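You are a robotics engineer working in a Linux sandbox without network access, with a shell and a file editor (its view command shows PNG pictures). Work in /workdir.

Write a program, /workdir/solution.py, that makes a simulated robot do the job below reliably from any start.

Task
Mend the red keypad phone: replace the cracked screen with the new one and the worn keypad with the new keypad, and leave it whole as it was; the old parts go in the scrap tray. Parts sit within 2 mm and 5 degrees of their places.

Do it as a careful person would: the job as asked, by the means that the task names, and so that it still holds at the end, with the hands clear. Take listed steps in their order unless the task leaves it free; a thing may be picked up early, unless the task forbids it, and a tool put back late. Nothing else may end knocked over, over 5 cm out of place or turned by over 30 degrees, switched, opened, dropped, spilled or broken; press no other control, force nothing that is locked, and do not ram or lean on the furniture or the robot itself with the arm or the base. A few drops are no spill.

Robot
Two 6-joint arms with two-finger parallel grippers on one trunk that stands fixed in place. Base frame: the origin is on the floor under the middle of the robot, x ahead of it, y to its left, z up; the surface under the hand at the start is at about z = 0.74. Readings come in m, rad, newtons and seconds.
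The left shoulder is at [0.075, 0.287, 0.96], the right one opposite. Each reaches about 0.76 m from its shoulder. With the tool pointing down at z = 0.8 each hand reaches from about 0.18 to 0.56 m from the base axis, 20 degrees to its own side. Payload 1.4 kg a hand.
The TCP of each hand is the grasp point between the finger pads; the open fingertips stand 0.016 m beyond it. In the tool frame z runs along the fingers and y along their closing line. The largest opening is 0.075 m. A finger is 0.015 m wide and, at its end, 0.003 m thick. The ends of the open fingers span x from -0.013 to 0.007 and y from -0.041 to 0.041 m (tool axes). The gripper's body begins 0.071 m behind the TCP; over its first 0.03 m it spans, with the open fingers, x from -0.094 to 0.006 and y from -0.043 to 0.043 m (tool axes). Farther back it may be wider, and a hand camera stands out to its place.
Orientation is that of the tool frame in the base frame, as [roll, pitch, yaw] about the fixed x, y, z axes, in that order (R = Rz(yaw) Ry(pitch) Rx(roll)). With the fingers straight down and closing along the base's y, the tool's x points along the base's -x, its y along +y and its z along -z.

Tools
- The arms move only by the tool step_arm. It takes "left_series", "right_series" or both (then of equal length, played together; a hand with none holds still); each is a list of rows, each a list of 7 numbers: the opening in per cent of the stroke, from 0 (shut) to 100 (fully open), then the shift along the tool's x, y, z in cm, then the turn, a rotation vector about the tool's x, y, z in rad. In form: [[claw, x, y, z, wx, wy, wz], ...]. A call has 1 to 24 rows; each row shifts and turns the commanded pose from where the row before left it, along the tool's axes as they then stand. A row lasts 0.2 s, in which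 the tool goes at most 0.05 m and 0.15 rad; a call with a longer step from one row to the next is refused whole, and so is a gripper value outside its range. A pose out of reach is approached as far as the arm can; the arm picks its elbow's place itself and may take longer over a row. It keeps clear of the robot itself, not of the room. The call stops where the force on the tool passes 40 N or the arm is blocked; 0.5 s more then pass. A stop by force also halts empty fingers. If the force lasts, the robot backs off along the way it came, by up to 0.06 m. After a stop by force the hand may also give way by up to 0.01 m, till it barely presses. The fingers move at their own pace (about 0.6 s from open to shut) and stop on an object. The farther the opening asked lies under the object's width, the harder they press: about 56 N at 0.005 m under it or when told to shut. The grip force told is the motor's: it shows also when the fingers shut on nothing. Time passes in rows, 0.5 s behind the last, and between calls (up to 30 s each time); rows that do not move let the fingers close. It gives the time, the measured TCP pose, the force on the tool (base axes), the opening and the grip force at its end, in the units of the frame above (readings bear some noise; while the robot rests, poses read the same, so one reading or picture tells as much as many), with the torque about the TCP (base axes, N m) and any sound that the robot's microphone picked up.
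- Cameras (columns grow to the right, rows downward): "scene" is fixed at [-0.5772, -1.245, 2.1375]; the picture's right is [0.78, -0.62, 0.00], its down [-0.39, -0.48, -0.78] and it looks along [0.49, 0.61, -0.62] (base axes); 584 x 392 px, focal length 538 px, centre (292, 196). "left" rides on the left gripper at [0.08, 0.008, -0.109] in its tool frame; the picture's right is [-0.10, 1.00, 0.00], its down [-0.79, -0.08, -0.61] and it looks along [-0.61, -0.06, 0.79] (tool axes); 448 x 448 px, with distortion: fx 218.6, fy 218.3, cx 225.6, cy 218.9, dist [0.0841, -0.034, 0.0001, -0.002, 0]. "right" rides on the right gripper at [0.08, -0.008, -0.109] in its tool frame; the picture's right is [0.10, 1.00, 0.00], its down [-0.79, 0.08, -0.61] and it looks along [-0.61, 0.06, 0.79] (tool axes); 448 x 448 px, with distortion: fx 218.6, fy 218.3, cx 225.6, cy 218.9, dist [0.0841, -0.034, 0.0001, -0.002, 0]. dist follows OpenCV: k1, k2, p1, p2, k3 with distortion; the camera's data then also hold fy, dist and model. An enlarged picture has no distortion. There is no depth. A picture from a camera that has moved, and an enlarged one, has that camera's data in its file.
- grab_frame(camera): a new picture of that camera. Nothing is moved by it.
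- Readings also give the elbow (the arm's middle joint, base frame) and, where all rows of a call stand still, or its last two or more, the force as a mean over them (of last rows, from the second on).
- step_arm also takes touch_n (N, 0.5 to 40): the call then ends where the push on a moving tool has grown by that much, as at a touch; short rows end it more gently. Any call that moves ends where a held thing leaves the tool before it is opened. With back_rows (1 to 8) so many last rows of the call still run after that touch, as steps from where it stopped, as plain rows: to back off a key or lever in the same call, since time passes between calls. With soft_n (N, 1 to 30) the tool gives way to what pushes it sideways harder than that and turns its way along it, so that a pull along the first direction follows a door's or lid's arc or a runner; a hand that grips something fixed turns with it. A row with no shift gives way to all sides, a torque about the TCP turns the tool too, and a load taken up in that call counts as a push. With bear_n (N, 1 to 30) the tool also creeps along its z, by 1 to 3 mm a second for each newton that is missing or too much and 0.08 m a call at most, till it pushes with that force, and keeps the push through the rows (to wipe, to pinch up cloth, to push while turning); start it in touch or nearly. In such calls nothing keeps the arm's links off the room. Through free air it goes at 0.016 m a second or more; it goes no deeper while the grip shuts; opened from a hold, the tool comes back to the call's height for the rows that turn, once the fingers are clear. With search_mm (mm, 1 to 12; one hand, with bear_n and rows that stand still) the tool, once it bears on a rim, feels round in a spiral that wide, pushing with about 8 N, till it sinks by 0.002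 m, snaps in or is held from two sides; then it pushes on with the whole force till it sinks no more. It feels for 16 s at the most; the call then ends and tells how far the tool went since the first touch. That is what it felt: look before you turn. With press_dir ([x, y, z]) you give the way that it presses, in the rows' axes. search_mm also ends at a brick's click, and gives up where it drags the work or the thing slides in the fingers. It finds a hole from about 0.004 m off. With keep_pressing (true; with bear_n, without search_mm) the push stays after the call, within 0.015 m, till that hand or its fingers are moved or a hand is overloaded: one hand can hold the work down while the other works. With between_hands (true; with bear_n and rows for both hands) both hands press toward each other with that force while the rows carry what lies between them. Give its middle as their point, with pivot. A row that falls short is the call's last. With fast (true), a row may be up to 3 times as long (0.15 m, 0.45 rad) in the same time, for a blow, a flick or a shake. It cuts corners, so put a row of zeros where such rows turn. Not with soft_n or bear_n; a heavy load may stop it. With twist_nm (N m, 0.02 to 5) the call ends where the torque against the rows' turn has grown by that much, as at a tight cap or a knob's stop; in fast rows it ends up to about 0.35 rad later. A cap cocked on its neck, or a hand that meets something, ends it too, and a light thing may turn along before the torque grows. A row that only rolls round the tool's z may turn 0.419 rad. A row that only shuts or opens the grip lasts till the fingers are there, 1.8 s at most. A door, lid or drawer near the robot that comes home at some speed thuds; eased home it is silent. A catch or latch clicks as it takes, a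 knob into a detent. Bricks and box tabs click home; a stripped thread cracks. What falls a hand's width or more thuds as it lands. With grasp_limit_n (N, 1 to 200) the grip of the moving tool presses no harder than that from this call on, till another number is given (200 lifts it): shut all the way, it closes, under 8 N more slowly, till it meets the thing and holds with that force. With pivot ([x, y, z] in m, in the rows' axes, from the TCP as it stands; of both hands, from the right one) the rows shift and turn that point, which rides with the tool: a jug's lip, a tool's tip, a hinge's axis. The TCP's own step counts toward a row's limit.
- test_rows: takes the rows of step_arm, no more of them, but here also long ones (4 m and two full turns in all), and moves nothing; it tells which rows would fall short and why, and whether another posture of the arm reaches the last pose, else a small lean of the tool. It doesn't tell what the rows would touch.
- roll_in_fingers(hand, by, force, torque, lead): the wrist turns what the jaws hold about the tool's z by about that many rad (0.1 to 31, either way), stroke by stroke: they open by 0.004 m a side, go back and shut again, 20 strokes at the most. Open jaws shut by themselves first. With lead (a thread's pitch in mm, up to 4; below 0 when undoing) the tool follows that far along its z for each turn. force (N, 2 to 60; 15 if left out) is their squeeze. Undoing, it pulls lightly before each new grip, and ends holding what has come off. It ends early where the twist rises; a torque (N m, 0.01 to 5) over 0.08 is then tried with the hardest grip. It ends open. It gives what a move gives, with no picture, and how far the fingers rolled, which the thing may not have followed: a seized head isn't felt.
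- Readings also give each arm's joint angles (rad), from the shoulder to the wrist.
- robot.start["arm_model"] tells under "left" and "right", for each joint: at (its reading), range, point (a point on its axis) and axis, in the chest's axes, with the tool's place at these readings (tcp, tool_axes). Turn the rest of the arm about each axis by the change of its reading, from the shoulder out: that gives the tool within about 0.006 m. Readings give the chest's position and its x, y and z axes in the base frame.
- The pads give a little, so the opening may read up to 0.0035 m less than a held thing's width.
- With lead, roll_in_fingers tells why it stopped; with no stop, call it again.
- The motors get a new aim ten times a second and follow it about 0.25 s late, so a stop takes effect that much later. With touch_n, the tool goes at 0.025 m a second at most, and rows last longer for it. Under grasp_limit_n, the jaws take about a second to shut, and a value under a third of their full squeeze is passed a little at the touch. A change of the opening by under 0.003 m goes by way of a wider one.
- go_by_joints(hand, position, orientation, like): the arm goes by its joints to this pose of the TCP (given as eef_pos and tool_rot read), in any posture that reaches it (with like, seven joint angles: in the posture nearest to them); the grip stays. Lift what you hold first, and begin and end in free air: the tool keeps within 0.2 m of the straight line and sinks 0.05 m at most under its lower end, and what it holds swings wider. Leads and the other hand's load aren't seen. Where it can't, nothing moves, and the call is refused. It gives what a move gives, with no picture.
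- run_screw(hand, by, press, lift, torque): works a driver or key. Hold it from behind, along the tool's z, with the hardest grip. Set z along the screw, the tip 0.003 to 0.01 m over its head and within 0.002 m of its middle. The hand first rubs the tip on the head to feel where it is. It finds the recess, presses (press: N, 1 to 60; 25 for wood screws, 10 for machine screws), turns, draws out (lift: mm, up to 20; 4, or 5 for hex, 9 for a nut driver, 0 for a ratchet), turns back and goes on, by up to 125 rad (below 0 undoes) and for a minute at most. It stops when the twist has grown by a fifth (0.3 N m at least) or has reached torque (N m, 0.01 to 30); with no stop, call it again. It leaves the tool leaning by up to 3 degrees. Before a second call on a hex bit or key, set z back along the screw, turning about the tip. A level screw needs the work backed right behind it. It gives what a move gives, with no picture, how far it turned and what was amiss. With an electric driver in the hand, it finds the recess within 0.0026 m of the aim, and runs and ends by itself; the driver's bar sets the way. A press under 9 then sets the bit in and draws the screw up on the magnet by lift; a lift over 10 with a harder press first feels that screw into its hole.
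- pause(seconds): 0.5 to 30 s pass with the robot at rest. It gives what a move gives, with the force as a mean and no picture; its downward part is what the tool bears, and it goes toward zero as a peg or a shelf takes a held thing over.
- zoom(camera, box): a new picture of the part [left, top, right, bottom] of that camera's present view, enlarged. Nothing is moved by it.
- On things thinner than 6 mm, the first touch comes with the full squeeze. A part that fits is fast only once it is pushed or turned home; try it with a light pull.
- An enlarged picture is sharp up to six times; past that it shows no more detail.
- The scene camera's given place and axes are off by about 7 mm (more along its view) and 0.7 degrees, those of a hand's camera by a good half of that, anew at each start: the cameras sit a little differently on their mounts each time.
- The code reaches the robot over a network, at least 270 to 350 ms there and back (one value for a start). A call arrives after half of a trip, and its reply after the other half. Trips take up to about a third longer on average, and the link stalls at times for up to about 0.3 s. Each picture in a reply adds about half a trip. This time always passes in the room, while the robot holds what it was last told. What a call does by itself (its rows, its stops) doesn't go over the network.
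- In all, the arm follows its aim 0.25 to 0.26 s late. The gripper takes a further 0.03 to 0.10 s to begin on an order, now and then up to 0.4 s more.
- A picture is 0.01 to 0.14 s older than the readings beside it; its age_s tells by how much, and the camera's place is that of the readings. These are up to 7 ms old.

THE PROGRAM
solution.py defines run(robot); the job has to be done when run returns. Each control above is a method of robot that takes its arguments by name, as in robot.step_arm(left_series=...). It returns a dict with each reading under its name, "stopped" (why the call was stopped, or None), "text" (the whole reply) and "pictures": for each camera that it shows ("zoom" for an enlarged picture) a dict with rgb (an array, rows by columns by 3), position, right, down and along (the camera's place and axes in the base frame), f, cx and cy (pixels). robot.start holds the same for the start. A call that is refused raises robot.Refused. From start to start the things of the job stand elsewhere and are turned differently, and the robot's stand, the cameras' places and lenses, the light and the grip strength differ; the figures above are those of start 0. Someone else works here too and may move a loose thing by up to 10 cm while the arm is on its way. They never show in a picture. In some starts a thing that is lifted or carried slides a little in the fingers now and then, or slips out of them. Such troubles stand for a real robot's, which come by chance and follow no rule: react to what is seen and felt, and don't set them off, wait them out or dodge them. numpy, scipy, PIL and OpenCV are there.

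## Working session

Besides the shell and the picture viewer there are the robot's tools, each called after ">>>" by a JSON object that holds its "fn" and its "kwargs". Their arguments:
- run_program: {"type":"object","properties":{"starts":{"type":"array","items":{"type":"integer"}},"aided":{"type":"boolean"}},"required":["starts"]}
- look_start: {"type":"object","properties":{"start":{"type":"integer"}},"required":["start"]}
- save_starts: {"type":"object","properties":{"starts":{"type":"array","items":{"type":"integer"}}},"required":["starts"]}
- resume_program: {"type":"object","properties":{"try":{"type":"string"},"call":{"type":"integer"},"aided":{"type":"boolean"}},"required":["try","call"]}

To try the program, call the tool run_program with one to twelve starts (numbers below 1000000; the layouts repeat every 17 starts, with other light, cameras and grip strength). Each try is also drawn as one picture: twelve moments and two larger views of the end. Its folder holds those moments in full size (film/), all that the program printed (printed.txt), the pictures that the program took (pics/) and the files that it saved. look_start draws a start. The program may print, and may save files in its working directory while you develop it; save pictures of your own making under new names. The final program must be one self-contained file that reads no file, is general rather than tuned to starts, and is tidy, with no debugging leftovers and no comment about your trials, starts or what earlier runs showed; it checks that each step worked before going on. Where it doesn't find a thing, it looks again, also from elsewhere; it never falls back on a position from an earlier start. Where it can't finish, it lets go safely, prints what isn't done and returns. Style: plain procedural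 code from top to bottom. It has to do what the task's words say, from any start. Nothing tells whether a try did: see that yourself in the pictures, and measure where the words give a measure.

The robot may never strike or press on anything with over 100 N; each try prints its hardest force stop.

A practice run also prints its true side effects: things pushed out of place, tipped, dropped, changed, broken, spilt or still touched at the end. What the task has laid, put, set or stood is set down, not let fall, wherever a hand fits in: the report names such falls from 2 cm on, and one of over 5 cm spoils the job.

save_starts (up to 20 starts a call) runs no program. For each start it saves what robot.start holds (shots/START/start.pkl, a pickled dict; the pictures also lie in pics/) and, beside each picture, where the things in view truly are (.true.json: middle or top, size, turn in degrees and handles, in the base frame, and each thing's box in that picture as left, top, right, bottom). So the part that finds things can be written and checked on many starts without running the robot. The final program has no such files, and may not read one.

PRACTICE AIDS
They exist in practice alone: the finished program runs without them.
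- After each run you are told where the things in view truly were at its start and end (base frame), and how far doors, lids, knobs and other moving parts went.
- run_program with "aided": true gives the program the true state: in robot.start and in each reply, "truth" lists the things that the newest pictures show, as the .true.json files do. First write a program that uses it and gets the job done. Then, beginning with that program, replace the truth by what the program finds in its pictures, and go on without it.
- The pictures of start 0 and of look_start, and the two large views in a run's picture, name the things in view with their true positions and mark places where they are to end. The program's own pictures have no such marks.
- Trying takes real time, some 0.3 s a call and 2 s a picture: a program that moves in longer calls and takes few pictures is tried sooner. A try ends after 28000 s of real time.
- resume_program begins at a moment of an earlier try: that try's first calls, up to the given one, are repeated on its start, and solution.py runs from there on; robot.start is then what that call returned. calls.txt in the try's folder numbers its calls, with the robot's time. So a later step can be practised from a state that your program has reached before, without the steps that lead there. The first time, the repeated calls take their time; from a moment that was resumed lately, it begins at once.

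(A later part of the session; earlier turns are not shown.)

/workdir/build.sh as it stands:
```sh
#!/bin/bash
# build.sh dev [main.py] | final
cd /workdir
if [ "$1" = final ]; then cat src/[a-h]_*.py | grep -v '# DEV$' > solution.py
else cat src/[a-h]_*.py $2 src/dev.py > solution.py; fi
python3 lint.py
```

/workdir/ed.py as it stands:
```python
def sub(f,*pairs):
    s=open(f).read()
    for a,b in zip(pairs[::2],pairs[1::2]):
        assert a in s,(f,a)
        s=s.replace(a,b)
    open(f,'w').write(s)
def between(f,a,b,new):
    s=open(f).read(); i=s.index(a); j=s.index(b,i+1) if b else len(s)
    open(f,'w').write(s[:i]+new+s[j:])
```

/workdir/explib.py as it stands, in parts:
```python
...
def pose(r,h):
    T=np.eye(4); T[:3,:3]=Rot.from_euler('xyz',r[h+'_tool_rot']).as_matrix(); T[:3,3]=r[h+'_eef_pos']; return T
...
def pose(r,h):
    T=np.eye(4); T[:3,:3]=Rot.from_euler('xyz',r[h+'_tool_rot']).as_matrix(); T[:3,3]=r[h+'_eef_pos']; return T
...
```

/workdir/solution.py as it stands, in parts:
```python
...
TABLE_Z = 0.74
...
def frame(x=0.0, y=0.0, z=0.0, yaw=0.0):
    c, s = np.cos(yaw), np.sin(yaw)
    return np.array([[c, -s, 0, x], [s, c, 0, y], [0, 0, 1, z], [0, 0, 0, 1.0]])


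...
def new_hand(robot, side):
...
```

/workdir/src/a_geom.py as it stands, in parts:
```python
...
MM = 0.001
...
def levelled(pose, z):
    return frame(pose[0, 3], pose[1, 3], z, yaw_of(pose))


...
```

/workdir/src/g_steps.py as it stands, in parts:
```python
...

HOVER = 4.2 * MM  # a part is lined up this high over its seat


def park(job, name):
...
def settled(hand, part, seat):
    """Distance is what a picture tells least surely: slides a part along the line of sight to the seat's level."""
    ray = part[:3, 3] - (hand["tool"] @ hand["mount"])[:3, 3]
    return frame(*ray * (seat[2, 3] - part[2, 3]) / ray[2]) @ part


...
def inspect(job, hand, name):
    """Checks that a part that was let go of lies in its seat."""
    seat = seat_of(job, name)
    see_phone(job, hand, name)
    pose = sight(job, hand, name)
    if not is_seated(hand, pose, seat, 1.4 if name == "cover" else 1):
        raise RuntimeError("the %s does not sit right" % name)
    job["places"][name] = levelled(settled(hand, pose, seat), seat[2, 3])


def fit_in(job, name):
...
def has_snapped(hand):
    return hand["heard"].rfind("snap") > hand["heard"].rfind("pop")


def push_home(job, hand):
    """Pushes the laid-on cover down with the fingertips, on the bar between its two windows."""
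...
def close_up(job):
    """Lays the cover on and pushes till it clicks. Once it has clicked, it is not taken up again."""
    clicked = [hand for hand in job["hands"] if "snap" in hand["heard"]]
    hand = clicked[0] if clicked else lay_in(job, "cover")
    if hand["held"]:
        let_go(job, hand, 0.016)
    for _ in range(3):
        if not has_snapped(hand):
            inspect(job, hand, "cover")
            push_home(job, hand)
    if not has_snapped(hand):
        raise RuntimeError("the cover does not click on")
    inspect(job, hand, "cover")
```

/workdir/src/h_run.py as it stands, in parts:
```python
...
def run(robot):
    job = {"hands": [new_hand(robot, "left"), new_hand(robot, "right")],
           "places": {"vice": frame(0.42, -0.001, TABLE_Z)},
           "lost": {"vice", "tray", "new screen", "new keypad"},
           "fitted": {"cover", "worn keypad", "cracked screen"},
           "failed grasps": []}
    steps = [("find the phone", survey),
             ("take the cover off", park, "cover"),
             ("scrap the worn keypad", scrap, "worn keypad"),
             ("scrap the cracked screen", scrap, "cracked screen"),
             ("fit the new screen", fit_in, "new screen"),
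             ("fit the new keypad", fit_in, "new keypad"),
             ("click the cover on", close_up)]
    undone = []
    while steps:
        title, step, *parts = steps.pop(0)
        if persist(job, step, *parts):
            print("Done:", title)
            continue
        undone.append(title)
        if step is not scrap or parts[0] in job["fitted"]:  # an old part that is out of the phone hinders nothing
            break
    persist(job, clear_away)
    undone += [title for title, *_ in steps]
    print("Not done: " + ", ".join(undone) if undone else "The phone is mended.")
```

```bash
cd /workdir && cat > e1.py <<'E'
from ed import *
sub('src/g_steps.py','''    """Checks that a part that was let go of lies in its seat."""''','''    """Checks that a part that was let go of lies in its seat. Returns how high over the seat it is seen."""''',
'''    job["places"][name] = levelled(settled(hand, pose, seat), seat[2, 3])
''','''    job["places"][name] = levelled(settled(hand, pose, seat), seat[2, 3])
    return pose[2, 3] - seat[2, 3]
''','''    """Lays the cover on and pushes till it clicks. Once it has clicked, it is not taken up again."""''',
'''    """Lays the cover on and pushes till it is heard to click or seen to have sunk home.
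    Once it has clicked, it is not taken up again."""''',
'''    for _ in range(3):
        if not has_snapped(hand):
            inspect(job, hand, "cover")
            push_home(job, hand)
    if not has_snapped(hand):
        raise RuntimeError("the cover does not click on")
    inspect(job, hand, "cover")
''','''    for pushes in range(4):
        if pushes:
            push_home(job, hand)
        sunk = inspect(job, hand, "cover") < COVER_HOME
        if has_snapped(hand) or (pushes and sunk):
            return
    raise RuntimeError("the cover does not click on")
''','''HOVER = 4.2 * MM  # a part is lined up this high over its seat
''','''HOVER = 4.2 * MM  # a part is lined up this high over its seat
COVER_HOME = -0.3 * MM  # a loose cover is seen above this level, one that has clicked on below it
''')
E
python3 e1.py; ./build.sh dev; for r in 017 018 019 021 024 028; do grep -H 'Trying' runs/${r}_*/log.txt | grep -v 'does not click' | cut -c1-150; done; grep -H 'has moved' runs/02[2567]_*/log.txt | cut -c1-150; ./pr 028_start213 | grep -B8 -A8 'has moved' | cut -c1-170;  ./pr 028_start206 | grep -B32 'does not go' | cut -c1-170
```

```text
runs/017_start0/log.txt:[135 271s] PRINT Trying again: the new keypad does not go into its seat
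runs/017_start14/log.txt:[149 273s] PRINT Trying again: the cover has moved
runs/017_start16/log.txt:[113 200s] PRINT Trying again: the phone cannot be made out
runs/017_start16/log.txt:[117 208s] PRINT Trying again: something is in the way under the new screen
runs/017_start16/log.txt:[155 264s] PRINT Trying again: the fingers do not get round the new screen
runs/017_start16/log.txt:[227 383s] PRINT Trying again: the new keypad is not where it was
runs/018_start2/log.txt:[116 218s] PRINT Trying again: the new screen does not go into its seat
runs/018_start2/log.txt:[135 249s] PRINT Trying again: the new screen does not go into its seat
runs/018_start2/log.txt:[160 286s] PRINT Trying again: the new screen does not go into its seat
runs/018_start2/log.txt:[176 314s] PRINT Trying again: the new screen does not go into its seat
runs/018_start2/log.txt:[204 354s] PRINT Trying again: the new screen does not go into its seat
runs/018_start2/log.txt:[226 388s] PRINT Trying again: the new screen does not go into its seat
runs/018_start2/log.txt:[257 431s] PRINT Trying again: the new screen does not go into its seat
runs/018_start2/log.txt:[297 484s] PRINT Trying again: the new screen does not go into its seat
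runs/018_start25/log.txt:[104 186s] PRINT Trying again: the right hand does not reach [0.53, 0.059, 0.846]
runs/018_start25/log.txt:[105 189s] PRINT Trying again: the right hand does not reach [0.532, 0.061, 0.846]
runs/018_start25/log.txt:[106 191s] PRINT Trying again: the right hand does not reach [0.531, 0.06, 0.846]
runs/018_start25/log.txt:[107 193s] PRINT Trying again: the right hand does not reach [0.531, 0.06, 0.846]
runs/018_start25/log.txt:[108 194s] PRINT Trying again: the right hand does not reach [0.53, 0.06, 0.846]
runs/018_start25/log.txt:[109 196s] PRINT Trying again: the right hand does not reach [0.53, 0.06, 0.846]
runs/018_start25/log.txt:[110 198s] PRINT Trying again: the right hand does not reach [0.53, 0.06, 0.846]
runs/018_start25/log.txt:[111 200s] PRINT Trying again: the right hand does not reach [0.529, 0.059, 0.846]
runs/018_start25/log.txt:[112 202s] PRINT Trying again: the right hand does not reach [0.529, 0.059, 0.846]
runs/018_start25/log.txt:[113 204s] PRINT Trying again: the right hand does not reach [0.527, 0.058, 0.846]
runs/018_start25/log.txt:[114 205s] PRINT Trying again: the right hand does not reach [0.528, 0.058, 0.846]
runs/018_start25/log.txt:[115 207s] PRINT Trying again: the right hand does not reach [0.527, 0.058, 0.846]
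runs/018_start25/log.txt:[115 207s] PRINT Trying again: the right hand does not reach [0.527, 0.058, 0.846]
runs/018_start25/log.txt:[115 207s] PRINT Trying again: the right hand does not reach [0.527, 0.058, 0.846]
runs/018_start25/log.txt:[115 207s] PRINT Trying again: the right hand does not reach [0.527, 0.058, 0.846]
runs/018_start25/log.txt:[115 207s] PRINT Trying again: the right hand does not reach [0.527, 0.058, 0.846]
runs/018_start7/log.txt:[97 175s] PRINT Trying again: the fingers do not get round the cracked screen
runs/019_start42/log.txt:[162 278s] PRINT Trying again: the cover has moved
runs/019_start43/log.txt:[76 148s] PRINT Trying again: the new screen is not where it was
runs/021_start100/log.txt:[133 245s] PRINT Trying again: the cover has moved
runs/021_start104/log.txt:[151 269s] PRINT Trying again: the new keypad does not go into its seat
runs/021_start111/log.txt:[100 185s] PRINT Trying again: the phone cannot be made out
runs/021_start111/log.txt:[104 190s] PRINT Trying again: the phone cannot be made out
runs/024_start128/log.txt:[201 344s] PRINT Trying again: the cover does not line up with its seat
runs/024_start130/log.txt:[157 292s] PRINT Trying again: the new keypad does not go into its seat
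runs/024_start133/log.txt:[164 293s] PRINT Trying again: the cover has moved
runs/024_start134/log.txt:[152 284s] PRINT Trying again: the new keypad does not sit right
runs/028_start206/log.txt:[119 231s] PRINT Trying again: the new screen does not go into its seat
runs/028_start213/log.txt:[152 278s] PRINT Trying again: the cover has moved
runs/025_start53/log.txt:[334 622s] PRINT Trying again: the new keypad has moved
runs/026_start63/log.txt:[134 284s] PRINT Trying again: the new screen has moved
runs/027_start67/log.txt:[287 541s] PRINT Trying again: the cover has moved
[147 272s] >>> seated? [ -0.3 0.2 0.1 -3.4 -13. -0. ] 
[147 272s] PRINT Done: fit the new keypad
[147 272s] choose cover left False 10 0 -3.0 -3.4
[149 278s] sight cover 0.03 [-0.5 9.1 -2.6 -0.4 -0.2 34.5]
[150 278s] sight cover 0.29 [ 28.4 11.6 -1.9 -1.4 -19.7 16.5]
[151 278s] look_around cover left [396.7 206.7 739.2] 0.166 [ 87.8 15.3 -0.1 2.4 -13. 60.2] 1.0
[152 278s] sight cover 1.0 [ 0.5 -0.2 -0.3 2.9 -5.5 1.4]
[152 278s] miss [ 87.8 13.6 -31. -11. 5.8 14.3]
[152 278s] PRINT Trying again: the cover has moved
[155 287s] choose cover left False 10 0 0.3 -0.1
[157 291s] sight cover 0.99 [-0.1 -1.6 -1.3 9.9 -6.8 2.3]
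[157 291s] miss [ 0.5 -1.8 -32.2 12.4 -7.1 5.6]
[159 294s] sight cover 0.99 [-0.3 -2.3 0.1 1. -1.6 -5.5]
[159 294s] miss [ -1. -2.1 -14.7 4.4 -2.1 -3.7]
[161 297s] sight cover 0.99 [-0.3 0. 0. 0.2 -0.1 0.3]
[161 297s] miss [ 0.1 0.3 -1.3 -2.2 -0.2 -3. ]
[163 300s] sight cover 0.99 [-0.1 -0. -0.1 -0.3 0.3 -0.9]
[90 186s] sight new screen 1.0 [-0.5 2.1 0.2 -3.1 -0.9 5.2]
[90 186s] miss [ -1.9 2.5 -14.9 -4.3 1.5 5.6]
[92 189s] sight new screen 1.0 [-0.2 1.1 0.4 1. -0.6 0.6]
[92 189s] miss [ 1.1 0.9 0.3 1.9 -3.1 1.1]
[95 194s] held new screen 1.0 [ 0.2 -0.2 0.3 -10.9 -6.7 0.2]
[95 194s] picked new screen 0.0348
[97 200s] held new screen 1.0 [-0.1 0. 0. -0.3 0.6 -0. ]
[98 200s] phone 0.98 [ -0.6 2.4 -0.7 -14.8 1.4 1.9]
[100 203s] held new screen 1.0 [ 0. 0. 0. -0. -0.4 0. ]
[101 203s] phone 1.0 [ 0.2 0.2 0. 1.4 -3.3 1.1]
[101 203s] miss [-0.1 0.3 -2.9 4.7 -6.7 -1.3]
[103 207s] held new screen 1.0 [-0. -0. -0. 0.1 0.2 -0.1]
[104 207s] phone 0.87 [-0.1 0. 0.2 1.8 0.6 0.4]
[104 207s] miss [-0.1 -0.2 2.1 4.2 -6.4 4.1]
[106 210s] held new screen 1.0 [-0. 0. 0. 0.1 0.1 -0. ]
[107 210s] phone 0.87 [ 0.7 -0.2 0.7 -0.3 -1.7 0.5]
[107 210s] miss [ 0. -0.1 1.7 5.3 -6.9 -0.9]
[109 213s] held new screen 1.0 [-0. 0. -0. 0.1 -0. -0. ]
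[110 213s] phone 0.93 [ 0.3 -0.1 0.4 -1.5 -1.7 -0.4]
[110 213s] miss [ 0.1 -0.2 -0.7 3.3 -7.7 -1.6]
[111 217s] send right 8 heel [476. 13.5 773.6] lag [ 3.4 19.9 -3.3 7.5 9.6 -3.9] F [-7.0, -4.9, 0.3] op 0.0348 27.9
[112 217s] held new screen 1.0 [ 0. 0. -0. -0.3 -0.1 -0. ]
[113 217s] phone 0.86 [-0.7 0. -1.6 0.8 3. 0.7]
[113 217s] >>> seated? [ 3.5 0.5 3.2 -4.5 5.2 1.8] 
[114 224s] send right 24 heel [470.7 11. 773.9] lag [ 1.2 16.7 5.6 -12.7 10.9 1.2] F [-0.8, 0.5, 2.5] op 0.0348 27.7
[115 224s] held new screen 1.0 [-0. -0. 0. 0.5 0.4 -0.1]
[116 224s] phone 0.89 [ 0.7 -0.8 0. -0.4 0.3 -3.1]
[116 224s] >>> seated? [ -4.7 -1.1 1.9 -10. 29.6 7.3] 
[117 231s] send right 24 heel [471.3 12.7 774. ] lag [ 0.3 16.7 8.5 10.5 -0.8 -1.7] F [3.4, 1.3, 2.0] op 0.0348 27.7
[118 231s] held new screen 1.0 [ 0. 0. 0. 0.1 0.6 -0.1]
[119 231s] phone 0.88 [-0.5 0.6 0.1 -0.1 -0.1 1.9]
[119 231s] >>> seated? [-3. -0.9 1.9 -7.6 24.6 3.2] 
[119 231s] PRINT Trying again: the new screen does not go into its seat
```

```bash
cd /workdir && cat > e1.py <<'E'
from ed import *
sub('src/h_run.py','''    job = {"hands": [new_hand(robot, "left"), new_hand(robot, "right")],
           "places": {"vice": frame(0.42, -0.001, TABLE_Z)},
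''','''    job = {"hands": [new_hand(robot, "right"), new_hand(robot, "left")],
           "places": {"vice": frame(0.42, 0, TABLE_Z)},  # the search begins straight ahead
''')
E
python3 e1.py; grep -n 'job\["hands"\]\[' src/*.py; ./build.sh final; wc solution.py; grep -n -i -E 'DEV|say\(|truth|pickle|open\(|start [0-9]|trial|run [0-9]' solution.py; awk 'length>120' solution.py; cat lint.py; python3 -m pyflakes solution.py 2>&1 | head
```

```text
src/h_run.py:14:    mishaps = (RuntimeError, job["hands"][0]["robot"].Refused)
 1272  8324 61952 solution.py
import ast, builtins, symtable, re, sys
src=open('/workdir/solution.py').read(); top=symtable.symtable(src,'s','exec')
defined={s.get_name() for s in top.get_symbols() if s.is_assigned() or s.is_imported() or s.is_namespace()}; used=set()
def walk(t):
    for s in t.get_symbols():
        if s.is_referenced() and (s.is_global() or t is top): used.add(s.get_name())
    for c in t.get_children(): walk(c)
walk(top)
und=used-defined-set(dir(builtins))
if und: print('UNDEFINED',und)
un=defined-used-{'run','true_pose','scene_zoom','os'}
if un: print('unused',un)
for i,l in enumerate(src.split('# ======== DEV')[0].split('\n')):
    if len(l)>120 and not l.endswith('# DEV'): print('long',i+1,l[:40])
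tree=ast.parse(src); sig={n.name:n.args for n in tree.body if isinstance(n,ast.FunctionDef)}
for n in ast.walk(tree):
    if isinstance(n,ast.Call) and isinstance(n.func,ast.Name) and n.func.id in sig and not any(isinstance(a,ast.Starred) for a in n.args):
        a=sig[n.func.id]; k=len(n.args)
        if (k>len(a.args) and not a.vararg) or k+len(n.keywords)<len(a.args)-len(a.defaults): print('ARGS',n.func.id,n.lineno)
python3.13: No module named pyflakes
```

>>> {"fn": "run_program", "kwargs": {"starts": [301,302,303,304,305,306,307,308,309,310,311,312]}}

```text
start 301: the program ran to its end; ended at 399 s after 208 calls; force stops 0; side effects: none; picture: runs/029_start301/film.png
truly, at the start (base frame, m): new screen middle [0.438, -0.082, 0.755], turned -106.0 degrees; new keypad middle [0.354, -0.058, 0.757], turned -106.0 degrees; keypad phone body middle [0.455, 0.11, 0.766], turned -90.0 degrees; red front cover middle [0.455, 0.11, 0.773], turned -90.0 degrees; cracked screen middle [0.481, 0.11, 0.772], turned -90.0 degrees; worn keypad middle [0.43, 0.11, 0.773], turned -90.0 degrees; mend scrap top [0.458, 0.386, 0.744], turned -91.0 degrees; spares board middle [0.392, -0.069, 0.746], turned -106.0 degrees; phone vice middle [0.455, 0.11, 0.753], turned -90.0 degrees; scrap tray middle [0.458, 0.386, 0.752], turned -91.0 degrees; leaflet middle [0.691, 0.101, 0.873], turned -85.0 degrees
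truly, at the end (base frame, m): new screen middle [0.481, 0.11, 0.772], turned -90.0 degrees; new keypad middle [0.429, 0.11, 0.773], turned -90.0 degrees; keypad phone body middle [0.455, 0.11, 0.766], turned -90.0 degrees; red front cover middle [0.455, 0.11, 0.773], turned -90.0 degrees; cracked screen middle [0.417, 0.389, 0.746], turned -91.0 degrees; worn keypad middle [0.476, 0.388, 0.748], turned -91.0 degrees; mend scrap top [0.458, 0.386, 0.744], turned -91.0 degrees; scrap tray middle [0.458, 0.386, 0.752], turned -91.0 degrees; spares board middle [0.392, -0.069, 0.746], turned -106.0 degrees; phone vice middle [0.455, 0.11, 0.753], turned -90.0 degrees
Done: find the phone
Done: take the cover off
Done: scrap the worn keypad
Done: scrap the cracked screen
Done: fit the new screen
Done: fit the new keypad
Done: click the cover on
The phone is mended.

start 302: the program ran to its end; ended at 382 s after 220 calls; force stops 0; side effects: none; picture: runs/029_start302/film.png
truly, at the start (base frame, m): new screen middle [0.407, -0.269, 0.755], turned -80.0 degrees; new keypad middle [0.32, -0.284, 0.757], turned -80.0 degrees; keypad phone body middle [0.355, -0.04, 0.766], turned -90.0 degrees; red front cover middle [0.355, -0.04, 0.773], turned -90.0 degrees; cracked screen middle [0.38, -0.04, 0.772], turned -90.0 degrees; worn keypad middle [0.329, -0.04, 0.773], turned -90.0 degrees; mend scrap top [0.341, 0.273, 0.744], turned -107.0 degrees; spares board middle [0.359, -0.277, 0.746], turned -80.0 degrees; phone vice middle [0.355, -0.04, 0.753], turned -90.0 degrees; scrap tray middle [0.341, 0.273, 0.752], turned -107.0 degrees; leaflet middle [0.618, -0.063, 0.873], turned -95.0 degrees; orange cloth middle [0.619, -0.371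, 0.757], its own corners [[0.601, -0.398, 0.741], [0.632, -0.461, 0.741], [0.639, -0.432, 0.767], [0.612, -0.385, 0.8]], 16% lying open; green cloth middle [0.615, 0.288, 0.757], its own corners [[0.62, 0.396, 0.741], [0.656, 0.274, 0.748], [0.607, 0.235, 0.783], [0.536, 0.371, 0.741]], 35% lying open
truly, at the end (base frame, m): new screen middle [0.38, -0.04, 0.772], turned -90.0 degrees; new keypad middle [0.329, -0.04, 0.773], turned -90.0 degrees; keypad phone body middle [0.355, -0.04, 0.766], turned -90.0 degrees; red front cover middle [0.355, -0.04, 0.773], turned -90.0 degrees; cracked screen middle [0.303, 0.288, 0.746], turned -107.0 degrees; worn keypad middle [0.359, 0.274, 0.748], turned -107.0 degrees; mend scrap top [0.341, 0.273, 0.744], turned -107.0 degrees; scrap tray middle [0.341, 0.273, 0.752], turned -107.0 degrees; spares board middle [0.359, -0.277, 0.746], turned -80.0 degrees; phone vice middle [0.355, -0.04, 0.753], turned -90.0 degrees; green cloth middle [0.615, 0.288, 0.757], its own corners [[0.62, 0.396, 0.741], [0.656, 0.274, 0.748], [0.607, 0.235, 0.783], [0.536, 0.371, 0.741]], 35% lying open; orange cloth middle [0.619, -0.371, 0.757], its own corners [[0.601, -0.398, 0.741], [0.632, -0.461, 0.741], [0.639, -0.432, 0.767], [0.612, -0.385, 0.8]], 16% lying open; leaflet middle [0.618, -0.063, 0.873], turned -95.0 degrees
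Done: find the phone
Done: take the cover off
Done: scrap the worn keypad
Done: scrap the cracked screen
Done: fit the new screen
Done: fit the new keypad
Done: click the cover on
The phone is mended.

start 303: the program ran to its end; ended at 327 s after 178 calls; force stops 0; side effects: none; picture: runs/029_start303/film.png
truly, at the start (base frame, m): new screen middle [0.346, -0.266, 0.755], turned -60.0 degrees; new keypad middle [0.27, -0.311, 0.757], turned -60.0 degrees; keypad phone body middle [0.355, -0.04, 0.766], turned -90.0 degrees; red front cover middle [0.355, -0.04, 0.773], turned -90.0 degrees; cracked screen middle [0.38, -0.04, 0.772], turned -90.0 degrees; worn keypad middle [0.329, -0.04, 0.773], turned -90.0 degrees; mend scrap top [0.358, 0.23, 0.744], turned -85.0 degrees; spares board middle [0.305, -0.29, 0.746], turned -60.0 degrees; phone vice middle [0.355, -0.04, 0.753], turned -90.0 degrees; scrap tray middle [0.358, 0.23, 0.752], turned -85.0 degrees; leaflet middle [0.602, -0.06, 0.873], turned -92.0 degrees; orange cloth middle [0.619, -0.371, 0.757], its own corners [[0.601, -0.398, 0.741], [0.632, -0.461, 0.741], [0.639, -0.432, 0.767], [0.612, -0.385, 0.8]], 16% lying open
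truly, at the end (base frame, m): new screen middle [0.38, -0.04, 0.772], turned -90.0 degrees; new keypad middle [0.33, -0.04, 0.773], turned -90.0 degrees; keypad phone body middle [0.355, -0.04, 0.766], turned -90.0 degrees; red front cover middle [0.355, -0.04, 0.773], turned -90.0 degrees; cracked screen middle [0.315, 0.227, 0.746], turned -85.0 degrees; worn keypad middle [0.375, 0.23, 0.748], turned -85.0 degrees; mend scrap top [0.358, 0.23, 0.744], turned -85.0 degrees; spares board middle [0.305, -0.29, 0.746], turned -59.0 degrees; scrap tray middle [0.358, 0.23, 0.752], turned -85.0 degrees; phone vice middle [0.355, -0.04, 0.753], turned -90.0 degrees; green cloth middle [0.615, 0.288, 0.757], its own corners [[0.62, 0.396, 0.741], [0.656, 0.274, 0.748], [0.607, 0.235, 0.783], [0.536, 0.371, 0.741]], 35% lying open; orange cloth middle [0.619, -0.371, 0.757], its own corners [[0.601, -0.398, 0.741], [0.632, -0.461, 0.741], [0.639, -0.432, 0.767], [0.612, -0.385, 0.8]], 16% lying open; leaflet middle [0.602, -0.06, 0.873], turned -92.0 degrees
Done: find the phone
Done: take the cover off
Done: scrap the worn keypad
Done: scrap the cracked screen
Done: fit the new screen
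Done: fit the new keypad
Done: click the cover on
The phone is mended.

start 304: the program ran to its end; ended at 353 s after 193 calls; force stops 0; side effects: none; picture: runs/029_start304/film.png
truly, at the start (base frame, m): new screen middle [0.36, -0.285, 0.755], turned -98.0 degrees; new keypad middle [0.273, -0.273, 0.757], turned -98.0 degrees; keypad phone body middle [0.355, -0.04, 0.766], turned -90.0 degrees; red front cover middle [0.355, -0.04, 0.773], turned -90.0 degrees; cracked screen middle [0.38, -0.04, 0.772], turned -90.0 degrees; worn keypad middle [0.329, -0.04, 0.773], turned -90.0 degrees; mend scrap top [0.356, 0.276, 0.744], turned -120.0 degrees; phone vice middle [0.355, -0.04, 0.753], turned -90.0 degrees; spares board middle [0.313, -0.279, 0.746], turned -98.0 degrees; scrap tray middle [0.356, 0.276, 0.752], turned -120.0 degrees; leaflet middle [0.663, -0.064, 0.873], turned -89.0 degrees
truly, at the end (base frame, m): new screen middle [0.38, -0.04, 0.772], turned -90.0 degrees; new keypad middle [0.33, -0.04, 0.773], turned -90.0 degrees; keypad phone body middle [0.355, -0.04, 0.766], turned -90.0 degrees; red front cover middle [0.355, -0.04, 0.773], turned -90.0 degrees; cracked screen middle [0.317, 0.294, 0.746], turned -120.0 degrees; worn keypad middle [0.371, 0.261, 0.748], turned -120.0 degrees; mend scrap top [0.356, 0.276, 0.744], turned -120.0 degrees; spares board middle [0.313, -0.279, 0.746], turned -98.0 degrees; scrap tray middle [0.356, 0.276, 0.752], turned -120.0 degrees; phone vice middle [0.355, -0.04, 0.753], turned -90.0 degrees; green cloth middle [0.615, 0.288, 0.757], its own corners [[0.62, 0.396, 0.741], [0.656, 0.274, 0.748], [0.607, 0.235, 0.783], [0.536, 0.371, 0.741]], 35% lying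 open; orange cloth middle [0.619, -0.371, 0.757], its own corners [[0.601, -0.398, 0.741], [0.632, -0.461, 0.741], [0.639, -0.432, 0.767], [0.612, -0.385, 0.8]], 16% lying open
Done: find the phone
Done: take the cover off
Done: scrap the worn keypad
Done: scrap the cracked screen
Done: fit the new screen
Done: fit the new keypad
Done: click the cover on
The phone is mended.

start 305: the program ran to its end; ended at 347 s after 181 calls; force stops 0; side effects: none; picture: runs/029_start305/film.png
truly, at the start (base frame, m): new screen middle [0.521, -0.201, 0.755], turned -61.0 degrees; new keypad middle [0.445, -0.244, 0.757], turned -61.0 degrees; keypad phone body middle [0.455, 0.01, 0.766], turned -90.0 degrees; red front cover middle [0.455, 0.01, 0.773], turned -90.0 degrees; cracked screen middle [0.481, 0.01, 0.772], turned -90.0 degrees; worn keypad middle [0.43, 0.01, 0.773], turned -90.0 degrees; mend scrap top [0.45, 0.314, 0.744], turned -94.0 degrees; spares board middle [0.48, -0.224, 0.746], turned -61.0 degrees; phone vice middle [0.455, 0.01, 0.753], turned -90.0 degrees; scrap tray middle [0.45, 0.314, 0.752], turned -94.0 degrees; orange cloth middle [0.719, -0.321, 0.757], its own corners [[0.701, -0.348, 0.741], [0.732, -0.411, 0.741], [0.739, -0.382, 0.767], [0.712, -0.335, 0.8]], 16% lying open; leaflet middle [0.766, -0.009, 0.873], turned -90.0 degrees
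truly, at the end (base frame, m): new screen middle [0.48, 0.01, 0.772], turned -90.0 degrees; new keypad middle [0.43, 0.01, 0.773], turned -90.0 degrees; keypad phone body middle [0.455, 0.01, 0.766], turned -90.0 degrees; red front cover middle [0.455, 0.01, 0.773], turned -90.0 degrees; cracked screen middle [0.41, 0.319, 0.746], turned -94.0 degrees; worn keypad middle [0.468, 0.313, 0.748], turned -94.0 degrees; mend scrap top [0.45, 0.314, 0.744], turned -94.0 degrees; scrap tray middle [0.45, 0.314, 0.752], turned -94.0 degrees; spares board middle [0.48, -0.224, 0.746], turned -61.0 degrees; phone vice middle [0.455, 0.01, 0.753], turned -90.0 degrees
Done: find the phone
Done: take the cover off
Done: scrap the worn keypad
Done: scrap the cracked screen
Done: fit the new screen
Done: fit the new keypad
Done: click the cover on
The phone is mended.

start 306: the program ran to its end; ended at 381 s after 192 calls; force stops 0; side effects: none; picture: runs/029_start306/film.png
truly, at the start (base frame, m): new screen middle [0.494, -0.19, 0.755], turned -90.0 degrees; new keypad middle [0.406, -0.189, 0.757], turned -90.0 degrees; keypad phone body middle [0.405, 0.01, 0.766], turned -90.0 degrees; red front cover middle [0.405, 0.01, 0.773], turned -90.0 degrees; cracked screen middle [0.431, 0.01, 0.772], turned -90.0 degrees; worn keypad middle [0.38, 0.01, 0.773], turned -90.0 degrees; mend scrap top [0.393, 0.292, 0.744], turned -67.0 degrees; phone vice middle [0.405, 0.01, 0.753], turned -90.0 degrees; scrap tray middle [0.393, 0.292, 0.752], turned -67.0 degrees; spares board middle [0.446, -0.189, 0.746], turned -90.0 degrees
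truly, at the end (base frame, m): new screen middle [0.43, 0.01, 0.772], turned -90.0 degrees; new keypad middle [0.38, 0.01, 0.773], turned -90.0 degrees; keypad phone body middle [0.405, 0.01, 0.766], turned -90.0 degrees; red front cover middle [0.405, 0.01, 0.773], turned -90.0 degrees; cracked screen middle [0.352, 0.276, 0.746], turned -67.0 degrees; worn keypad middle [0.408, 0.3, 0.748], turned -67.0 degrees; mend scrap top [0.393, 0.292, 0.744], turned -67.0 degrees; scrap tray middle [0.393, 0.292, 0.752], turned -67.0 degrees; spares board middle [0.446, -0.189, 0.746], turned -90.0 degrees; phone vice middle [0.405, 0.01, 0.753], turned -90.0 degrees; green cloth middle [0.665, 0.338, 0.757], its own corners [[0.67, 0.446, 0.741], [0.706, 0.324, 0.748], [0.657, 0.285, 0.783], [0.586, 0.421, 0.741]], 35% lying open; orange cloth middle [0.669, -0.321, 0.757], its own corners [[0.651, -0.348, 0.741], [0.682, -0.411, 0.741], [0.689, -0.382, 0.767], [0.662, -0.335, 0.8]], 16% lying open
Done: find the phone
Done: take the cover off
Done: scrap the worn keypad
Done: scrap the cracked screen
Done: fit the new screen
Done: fit the new keypad
Done: click the cover on
The phone is mended.

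start 307: the program ran to its end; ended at 469 s after 262 calls; force stops 0; side effects: none; picture: runs/029_start307/film.png
truly, at the start (base frame, m): new screen middle [0.537, -0.276, 0.755], turned -102.0 degrees; new keypad middle [0.451, -0.258, 0.757], turned -102.0 degrees; keypad phone body middle [0.455, -0.04, 0.766], turned -90.0 degrees; red front cover middle [0.455, -0.04, 0.773], turned -90.0 degrees; cracked screen middle [0.48, -0.04, 0.772], turned -90.0 degrees; worn keypad middle [0.429, -0.04, 0.773], turned -90.0 degrees; mend scrap top [0.448, 0.254, 0.744], turned -81.0 degrees; spares board middle [0.49, -0.266, 0.746], turned -102.0 degrees; phone vice middle [0.455, -0.04, 0.753], turned -90.0 degrees; scrap tray middle [0.448, 0.254, 0.752], turned -81.0 degrees
truly, at the end (base frame, m): new screen middle [0.48, -0.04, 0.772], turned -90.0 degrees; new keypad middle [0.429, -0.04, 0.773], turned -90.0 degrees; keypad phone body middle [0.455, -0.04, 0.766], turned -90.0 degrees; red front cover middle [0.455, -0.04, 0.773], turned -90.0 degrees; cracked screen middle [0.409, 0.247, 0.746], turned -81.0 degrees; worn keypad middle [0.467, 0.259, 0.748], turned -81.0 degrees; mend scrap top [0.448, 0.254, 0.744], turned -81.0 degrees; scrap tray middle [0.448, 0.254, 0.752], turned -81.0 degrees; spares board middle [0.49, -0.266, 0.746], turned -102.0 degrees; phone vice middle [0.455, -0.04, 0.753], turned -90.0 degrees
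Done: find the phone
Done: take the cover off
Done: scrap the worn keypad
Done: scrap the cracked screen
Done: fit the new screen
Trying again: the new keypad does not sit right
Done: fit the new keypad
Trying again: the cover has moved
Done: click the cover on
The phone is mended.

start 308: the program ran to its end; ended at 351 s after 188 calls; force stops 0; side effects: none; picture: runs/029_start308/film.png
truly, at the start (base frame, m): new screen middle [0.462, -0.196, 0.755], turned -59.0 degrees; new keypad middle [0.386, -0.242, 0.757], turned -59.0 degrees; keypad phone body middle [0.455, 0.01, 0.766], turned -90.0 degrees; red front cover middle [0.455, 0.01, 0.773], turned -90.0 degrees; cracked screen middle [0.481, 0.01, 0.772], turned -90.0 degrees; worn keypad middle [0.43, 0.01, 0.773], turned -90.0 degrees; mend scrap top [0.457, 0.285, 0.744], turned -81.0 degrees; spares board middle [0.421, -0.221, 0.746], turned -59.0 degrees; phone vice middle [0.455, 0.01, 0.753], turned -90.0 degrees; scrap tray middle [0.457, 0.285, 0.752], turned -81.0 degrees; leaflet middle [0.695, -0.007, 0.873], turned -88.0 degrees; orange cloth middle [0.719, -0.321, 0.757], its own corners [[0.701, -0.348, 0.741], [0.732, -0.411, 0.741], [0.739, -0.382, 0.767], [0.712, -0.335, 0.8]], 16% lying open
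truly, at the end (base frame, m): new screen middle [0.48, 0.01, 0.772], turned -90.0 degrees; new keypad middle [0.429, 0.01, 0.773], turned -90.0 degrees; keypad phone body middle [0.455, 0.01, 0.766], turned -90.0 degrees; red front cover middle [0.455, 0.01, 0.773], turned -90.0 degrees; cracked screen middle [0.415, 0.285, 0.746], turned -81.0 degrees; worn keypad middle [0.474, 0.294, 0.748], turned -81.0 degrees; mend scrap top [0.456, 0.292, 0.744], turned -82.0 degrees; spares board middle [0.421, -0.221, 0.746], turned -59.0 degrees; scrap tray middle [0.456, 0.292, 0.752], turned -82.0 degrees; phone vice middle [0.455, 0.01, 0.753], turned -90.0 degrees
Done: find the phone
Done: take the cover off
Done: scrap the worn keypad
Done: scrap the cracked screen
Done: fit the new screen
Done: fit the new keypad
Done: click the cover on
The phone is mended.

start 309: the program ran to its end; ended at 404 s after 244 calls; force stops 0; side effects: none; picture: runs/029_start309/film.png
truly, at the start (base frame, m): new screen middle [0.436, -0.145, 0.755], turned -77.0 degrees; new keypad middle [0.35, -0.165, 0.757], turned -77.0 degrees; keypad phone body middle [0.355, 0.06, 0.766], turned -90.0 degrees; red front cover middle [0.355, 0.06, 0.773], turned -90.0 degrees; cracked screen middle [0.381, 0.06, 0.772], turned -90.0 degrees; worn keypad middle [0.33, 0.06, 0.773], turned -90.0 degrees; mend scrap top [0.342, 0.339, 0.744], turned -72.0 degrees; spares board middle [0.389, -0.156, 0.746], turned -77.0 degrees; scrap tray middle [0.342, 0.339, 0.752], turned -72.0 degrees; phone vice middle [0.355, 0.06, 0.753], turned -90.0 degrees; leaflet middle [0.668, 0.022, 0.873], turned -93.0 degrees; orange cloth middle [0.619, -0.271, 0.757],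 its own corners [[0.602, -0.298, 0.741], [0.632, -0.361, 0.741], [0.639, -0.332, 0.767], [0.612, -0.285, 0.8]], 16% lying open; green cloth middle [0.615, 0.388, 0.757], its own corners [[0.62, 0.496, 0.741], [0.656, 0.374, 0.748], [0.607, 0.335, 0.783], [0.536, 0.471, 0.741]], 35% lying open
truly, at the end (base frame, m): new screen middle [0.381, 0.06, 0.772], turned -90.0 degrees; new keypad middle [0.33, 0.06, 0.773], turned -90.0 degrees; keypad phone body middle [0.355, 0.06, 0.766], turned -90.0 degrees; red front cover middle [0.355, 0.06, 0.773], turned -90.0 degrees; cracked screen middle [0.302, 0.329, 0.746], turned -71.0 degrees; worn keypad middle [0.36, 0.343, 0.748], turned -72.0 degrees; mend scrap top [0.342, 0.339, 0.744], turned -72.0 degrees; scrap tray middle [0.342, 0.339, 0.752], turned -72.0 degrees; spares board middle [0.389, -0.156, 0.746], turned -77.0 degrees; phone vice middle [0.355, 0.06, 0.753], turned -90.0 degrees; green cloth middle [0.615, 0.388, 0.757], its own corners [[0.62, 0.496, 0.741], [0.656, 0.374, 0.748], [0.607, 0.335, 0.783], [0.536, 0.471, 0.741]], 35% lying open; orange cloth middle [0.619, -0.271, 0.757], its own corners [[0.602, -0.298, 0.741], [0.632, -0.361, 0.741], [0.639, -0.332, 0.767], [0.612, -0.285, 0.8]], 16% lying open
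Done: find the phone
Done: take the cover off
Done: scrap the worn keypad
Done: scrap the cracked screen
Trying again: the new screen does not go into its seat
Done: fit the new screen
Done: fit the new keypad
Done: click the cover on
The phone is mended.

start 310: the program ran to its end; ended at 384 s after 205 calls; force stops 0; side effects: none; picture: runs/029_start310/film.png
truly, at the start (base frame, m): new screen middle [0.39, -0.216, 0.755], turned -106.0 degrees; new keypad middle [0.306, -0.192, 0.757], turned -106.0 degrees; keypad phone body middle [0.355, 0.01, 0.766], turned -90.0 degrees; red front cover middle [0.355, 0.01, 0.773], turned -90.0 degrees; cracked screen middle [0.381, 0.01, 0.772], turned -90.0 degrees; worn keypad middle [0.33, 0.01, 0.773], turned -90.0 degrees; mend scrap top [0.355, 0.328, 0.744], turned -114.0 degrees; scrap tray middle [0.355, 0.328, 0.752], turned -114.0 degrees; spares board middle [0.344, -0.203, 0.746], turned -106.0 degrees; phone vice middle [0.355, 0.01, 0.753], turned -90.0 degrees; green cloth middle [0.615, 0.338, 0.757], its own corners [[0.62, 0.446, 0.741], [0.656, 0.324, 0.748], [0.607, 0.285, 0.783], [0.536, 0.421, 0.741]], 35% lying open; leaflet middle [0.709, -0.01, 0.873], turned -93.0 degrees; orange cloth middle [0.619, -0.321, 0.757], its own corners [[0.601, -0.348, 0.741], [0.632, -0.411, 0.741], [0.639, -0.382, 0.767], [0.612, -0.335, 0.8]], 16% lying open
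truly, at the end (base frame, m): new screen middle [0.38, 0.01, 0.772], turned -90.0 degrees; new keypad middle [0.33, 0.01, 0.773], turned -90.0 degrees; keypad phone body middle [0.355, 0.01, 0.766], turned -90.0 degrees; red front cover middle [0.355, 0.01, 0.773], turned -90.0 degrees; cracked screen middle [0.316, 0.348, 0.746], turned -115.0 degrees; worn keypad middle [0.372, 0.327, 0.748], turned -114.0 degrees; mend scrap top [0.355, 0.328, 0.744], turned -114.0 degrees; scrap tray middle [0.355, 0.328, 0.752], turned -114.0 degrees; spares board middle [0.344, -0.203, 0.746], turned -106.0 degrees; phone vice middle [0.355, 0.01, 0.753], turned -90.0 degrees; green cloth middle [0.615, 0.338, 0.757], its own corners [[0.62, 0.446, 0.741], [0.656, 0.324, 0.748], [0.607, 0.285, 0.783], [0.536, 0.421, 0.741]], 35% lying open; orange cloth middle [0.619, -0.321, 0.757], its own corners [[0.601, -0.348, 0.741], [0.632, -0.411, 0.741], [0.639, -0.382, 0.767], [0.612, -0.335, 0.8]], 16% lying open
Done: find the phone
Done: take the cover off
Done: scrap the worn keypad
Done: scrap the cracked screen
Done: fit the new screen
Done: fit the new keypad
Trying again: the cover has moved
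Done: click the cover on
The phone is mended.

start 311: the program ran to its end; ended at 373 s after 223 calls; force stops 0; side effects: none; picture: runs/029_start311/film.png
truly, at the start (base frame, m): new screen middle [0.344, -0.306, 0.755], turned -124.0 degrees; new keypad middle [0.271, -0.257, 0.757], turned -124.0 degrees; keypad phone body middle [0.355, -0.04, 0.766], turned -90.0 degrees; red front cover middle [0.355, -0.04, 0.773], turned -90.0 degrees; cracked screen middle [0.38, -0.04, 0.772], turned -90.0 degrees; worn keypad middle [0.329, -0.04, 0.773], turned -90.0 degrees; mend scrap top [0.36, 0.25, 0.744], turned -110.0 degrees; spares board middle [0.304, -0.279, 0.746], turned -124.0 degrees; phone vice middle [0.355, -0.04, 0.753], turned -90.0 degrees; scrap tray middle [0.36, 0.25, 0.752], turned -110.0 degrees; leaflet middle [0.626, -0.052, 0.873], turned -100.0 degrees; orange cloth middle [0.619, -0.371, 0.757], its own corners [[0.601, -0.398, 0.741], [0.632, -0.461, 0.741], [0.639, -0.432, 0.767], [0.612, -0.385, 0.8]], 16% lying open
truly, at the end (base frame, m): new screen middle [0.38, -0.04, 0.772], turned -90.0 degrees; new keypad middle [0.329, -0.04, 0.773], turned -90.0 degrees; keypad phone body middle [0.355, -0.04, 0.766], turned -90.0 degrees; red front cover middle [0.355, -0.04, 0.773], turned -90.0 degrees; cracked screen middle [0.32, 0.265, 0.746], turned -110.0 degrees; worn keypad middle [0.376, 0.249, 0.748], turned -111.0 degrees; mend scrap top [0.36, 0.25, 0.744], turned -110.0 degrees; spares board middle [0.304, -0.279, 0.746], turned -124.0 degrees; scrap tray middle [0.36, 0.25, 0.752], turned -110.0 degrees; phone vice middle [0.355, -0.04, 0.753], turned -90.0 degrees; green cloth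 middle [0.615, 0.288, 0.757], its own corners [[0.62, 0.396, 0.741], [0.656, 0.274, 0.748], [0.607, 0.235, 0.783], [0.536, 0.371, 0.741]], 35% lying open; orange cloth middle [0.619, -0.371, 0.757], its own corners [[0.601, -0.398, 0.741], [0.632, -0.461, 0.741], [0.639, -0.432, 0.767], [0.612, -0.385, 0.8]], 16% lying open
Done: find the phone
Done: take the cover off
Done: scrap the worn keypad
Done: scrap the cracked screen
Done: fit the new screen
Done: fit the new keypad
Done: click the cover on
The phone is mended.

start 312: the program ran to its end; ended at 363 s after 195 calls; force stops 0; side effects: none; picture: runs/029_start312/film.png
truly, at the start (base frame, m): new screen middle [0.402, -0.228, 0.755], turned -106.0 degrees; new keypad middle [0.318, -0.203, 0.757], turned -106.0 degrees; keypad phone body middle [0.355, 0.01, 0.766], turned -90.0 degrees; red front cover middle [0.355, 0.01, 0.773], turned -90.0 degrees; cracked screen middle [0.381, 0.01, 0.772], turned -90.0 degrees; worn keypad middle [0.33, 0.01, 0.773], turned -90.0 degrees; mend scrap top [0.346, 0.322, 0.744], turned -106.0 degrees; scrap tray middle [0.346, 0.322, 0.752], turned -106.0 degrees; spares board middle [0.356, -0.214, 0.746], turned -106.0 degrees; phone vice middle [0.355, 0.01, 0.753], turned -90.0 degrees; green cloth middle [0.615, 0.338, 0.757], its own corners [[0.62, 0.446, 0.741], [0.656, 0.324, 0.748], [0.607, 0.285, 0.783], [0.536, 0.421, 0.741]], 35% lying open; leaflet middle [0.67, -0.014, 0.873], turned -94.0 degrees; orange cloth middle [0.619, -0.321, 0.757], its own corners [[0.601, -0.348, 0.741], [0.632, -0.411, 0.741], [0.639, -0.382, 0.767], [0.612, -0.335, 0.8]], 16% lying open
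truly, at the end (base frame, m): new screen middle [0.38, 0.01, 0.772], turned -90.0 degrees; new keypad middle [0.329, 0.01, 0.773], turned -90.0 degrees; keypad phone body middle [0.355, 0.01, 0.766], turned -90.0 degrees; red front cover middle [0.355, 0.01, 0.773], turned -90.0 degrees; cracked screen middle [0.305, 0.337, 0.746], turned -105.0 degrees; worn keypad middle [0.361, 0.319, 0.748], turned -106.0 degrees; mend scrap top [0.346, 0.322, 0.744], turned -106.0 degrees; scrap tray middle [0.346, 0.322, 0.752], turned -106.0 degrees; spares board middle [0.356, -0.214, 0.746], turned -106.0 degrees; phone vice middle [0.355, 0.01, 0.753], turned -90.0 degrees; green cloth middle [0.615, 0.338, 0.757], its own corners [[0.62, 0.446, 0.741], [0.656, 0.324, 0.748], [0.607, 0.285, 0.783], [0.536, 0.421, 0.741]], 35% lying open; orange cloth middle [0.619, -0.321, 0.757], its own corners [[0.601, -0.348, 0.741], [0.632, -0.411, 0.741], [0.639, -0.382, 0.767], [0.612, -0.335, 0.8]], 16% lying open
Done: find the phone
Done: take the cover off
Done: scrap the worn keypad
Done: scrap the cracked screen
Done: fit the new screen
Done: fit the new keypad
Done: click the cover on
The phone is mended.
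```

```bash
cd /workdir; mkdir -p good029 && cp -r src solution.py good029/; ls runs/029_start301/pics | tail -4; python3 - <<'E'
import glob,cv2,numpy as np
ims=[]
for d in sorted(glob.glob('/workdir/runs/029_start*')):
    f=sorted(glob.glob(d+'/pics/*.png'))[-1]; im=cv2.resize(cv2.imread(f),(320,320)); cv2.putText(im,d[-3:],(4,16),0,.6,(0,255,255),2); ims.append(im)
cv2.imwrite('/workdir/end029.png',np.vstack([np.hstack(ims[i:i+4]) for i in (0,4,8)]))
E
```

```text
241_zoom.json
241_zoom.png
242_zoom.json
242_zoom.png
```

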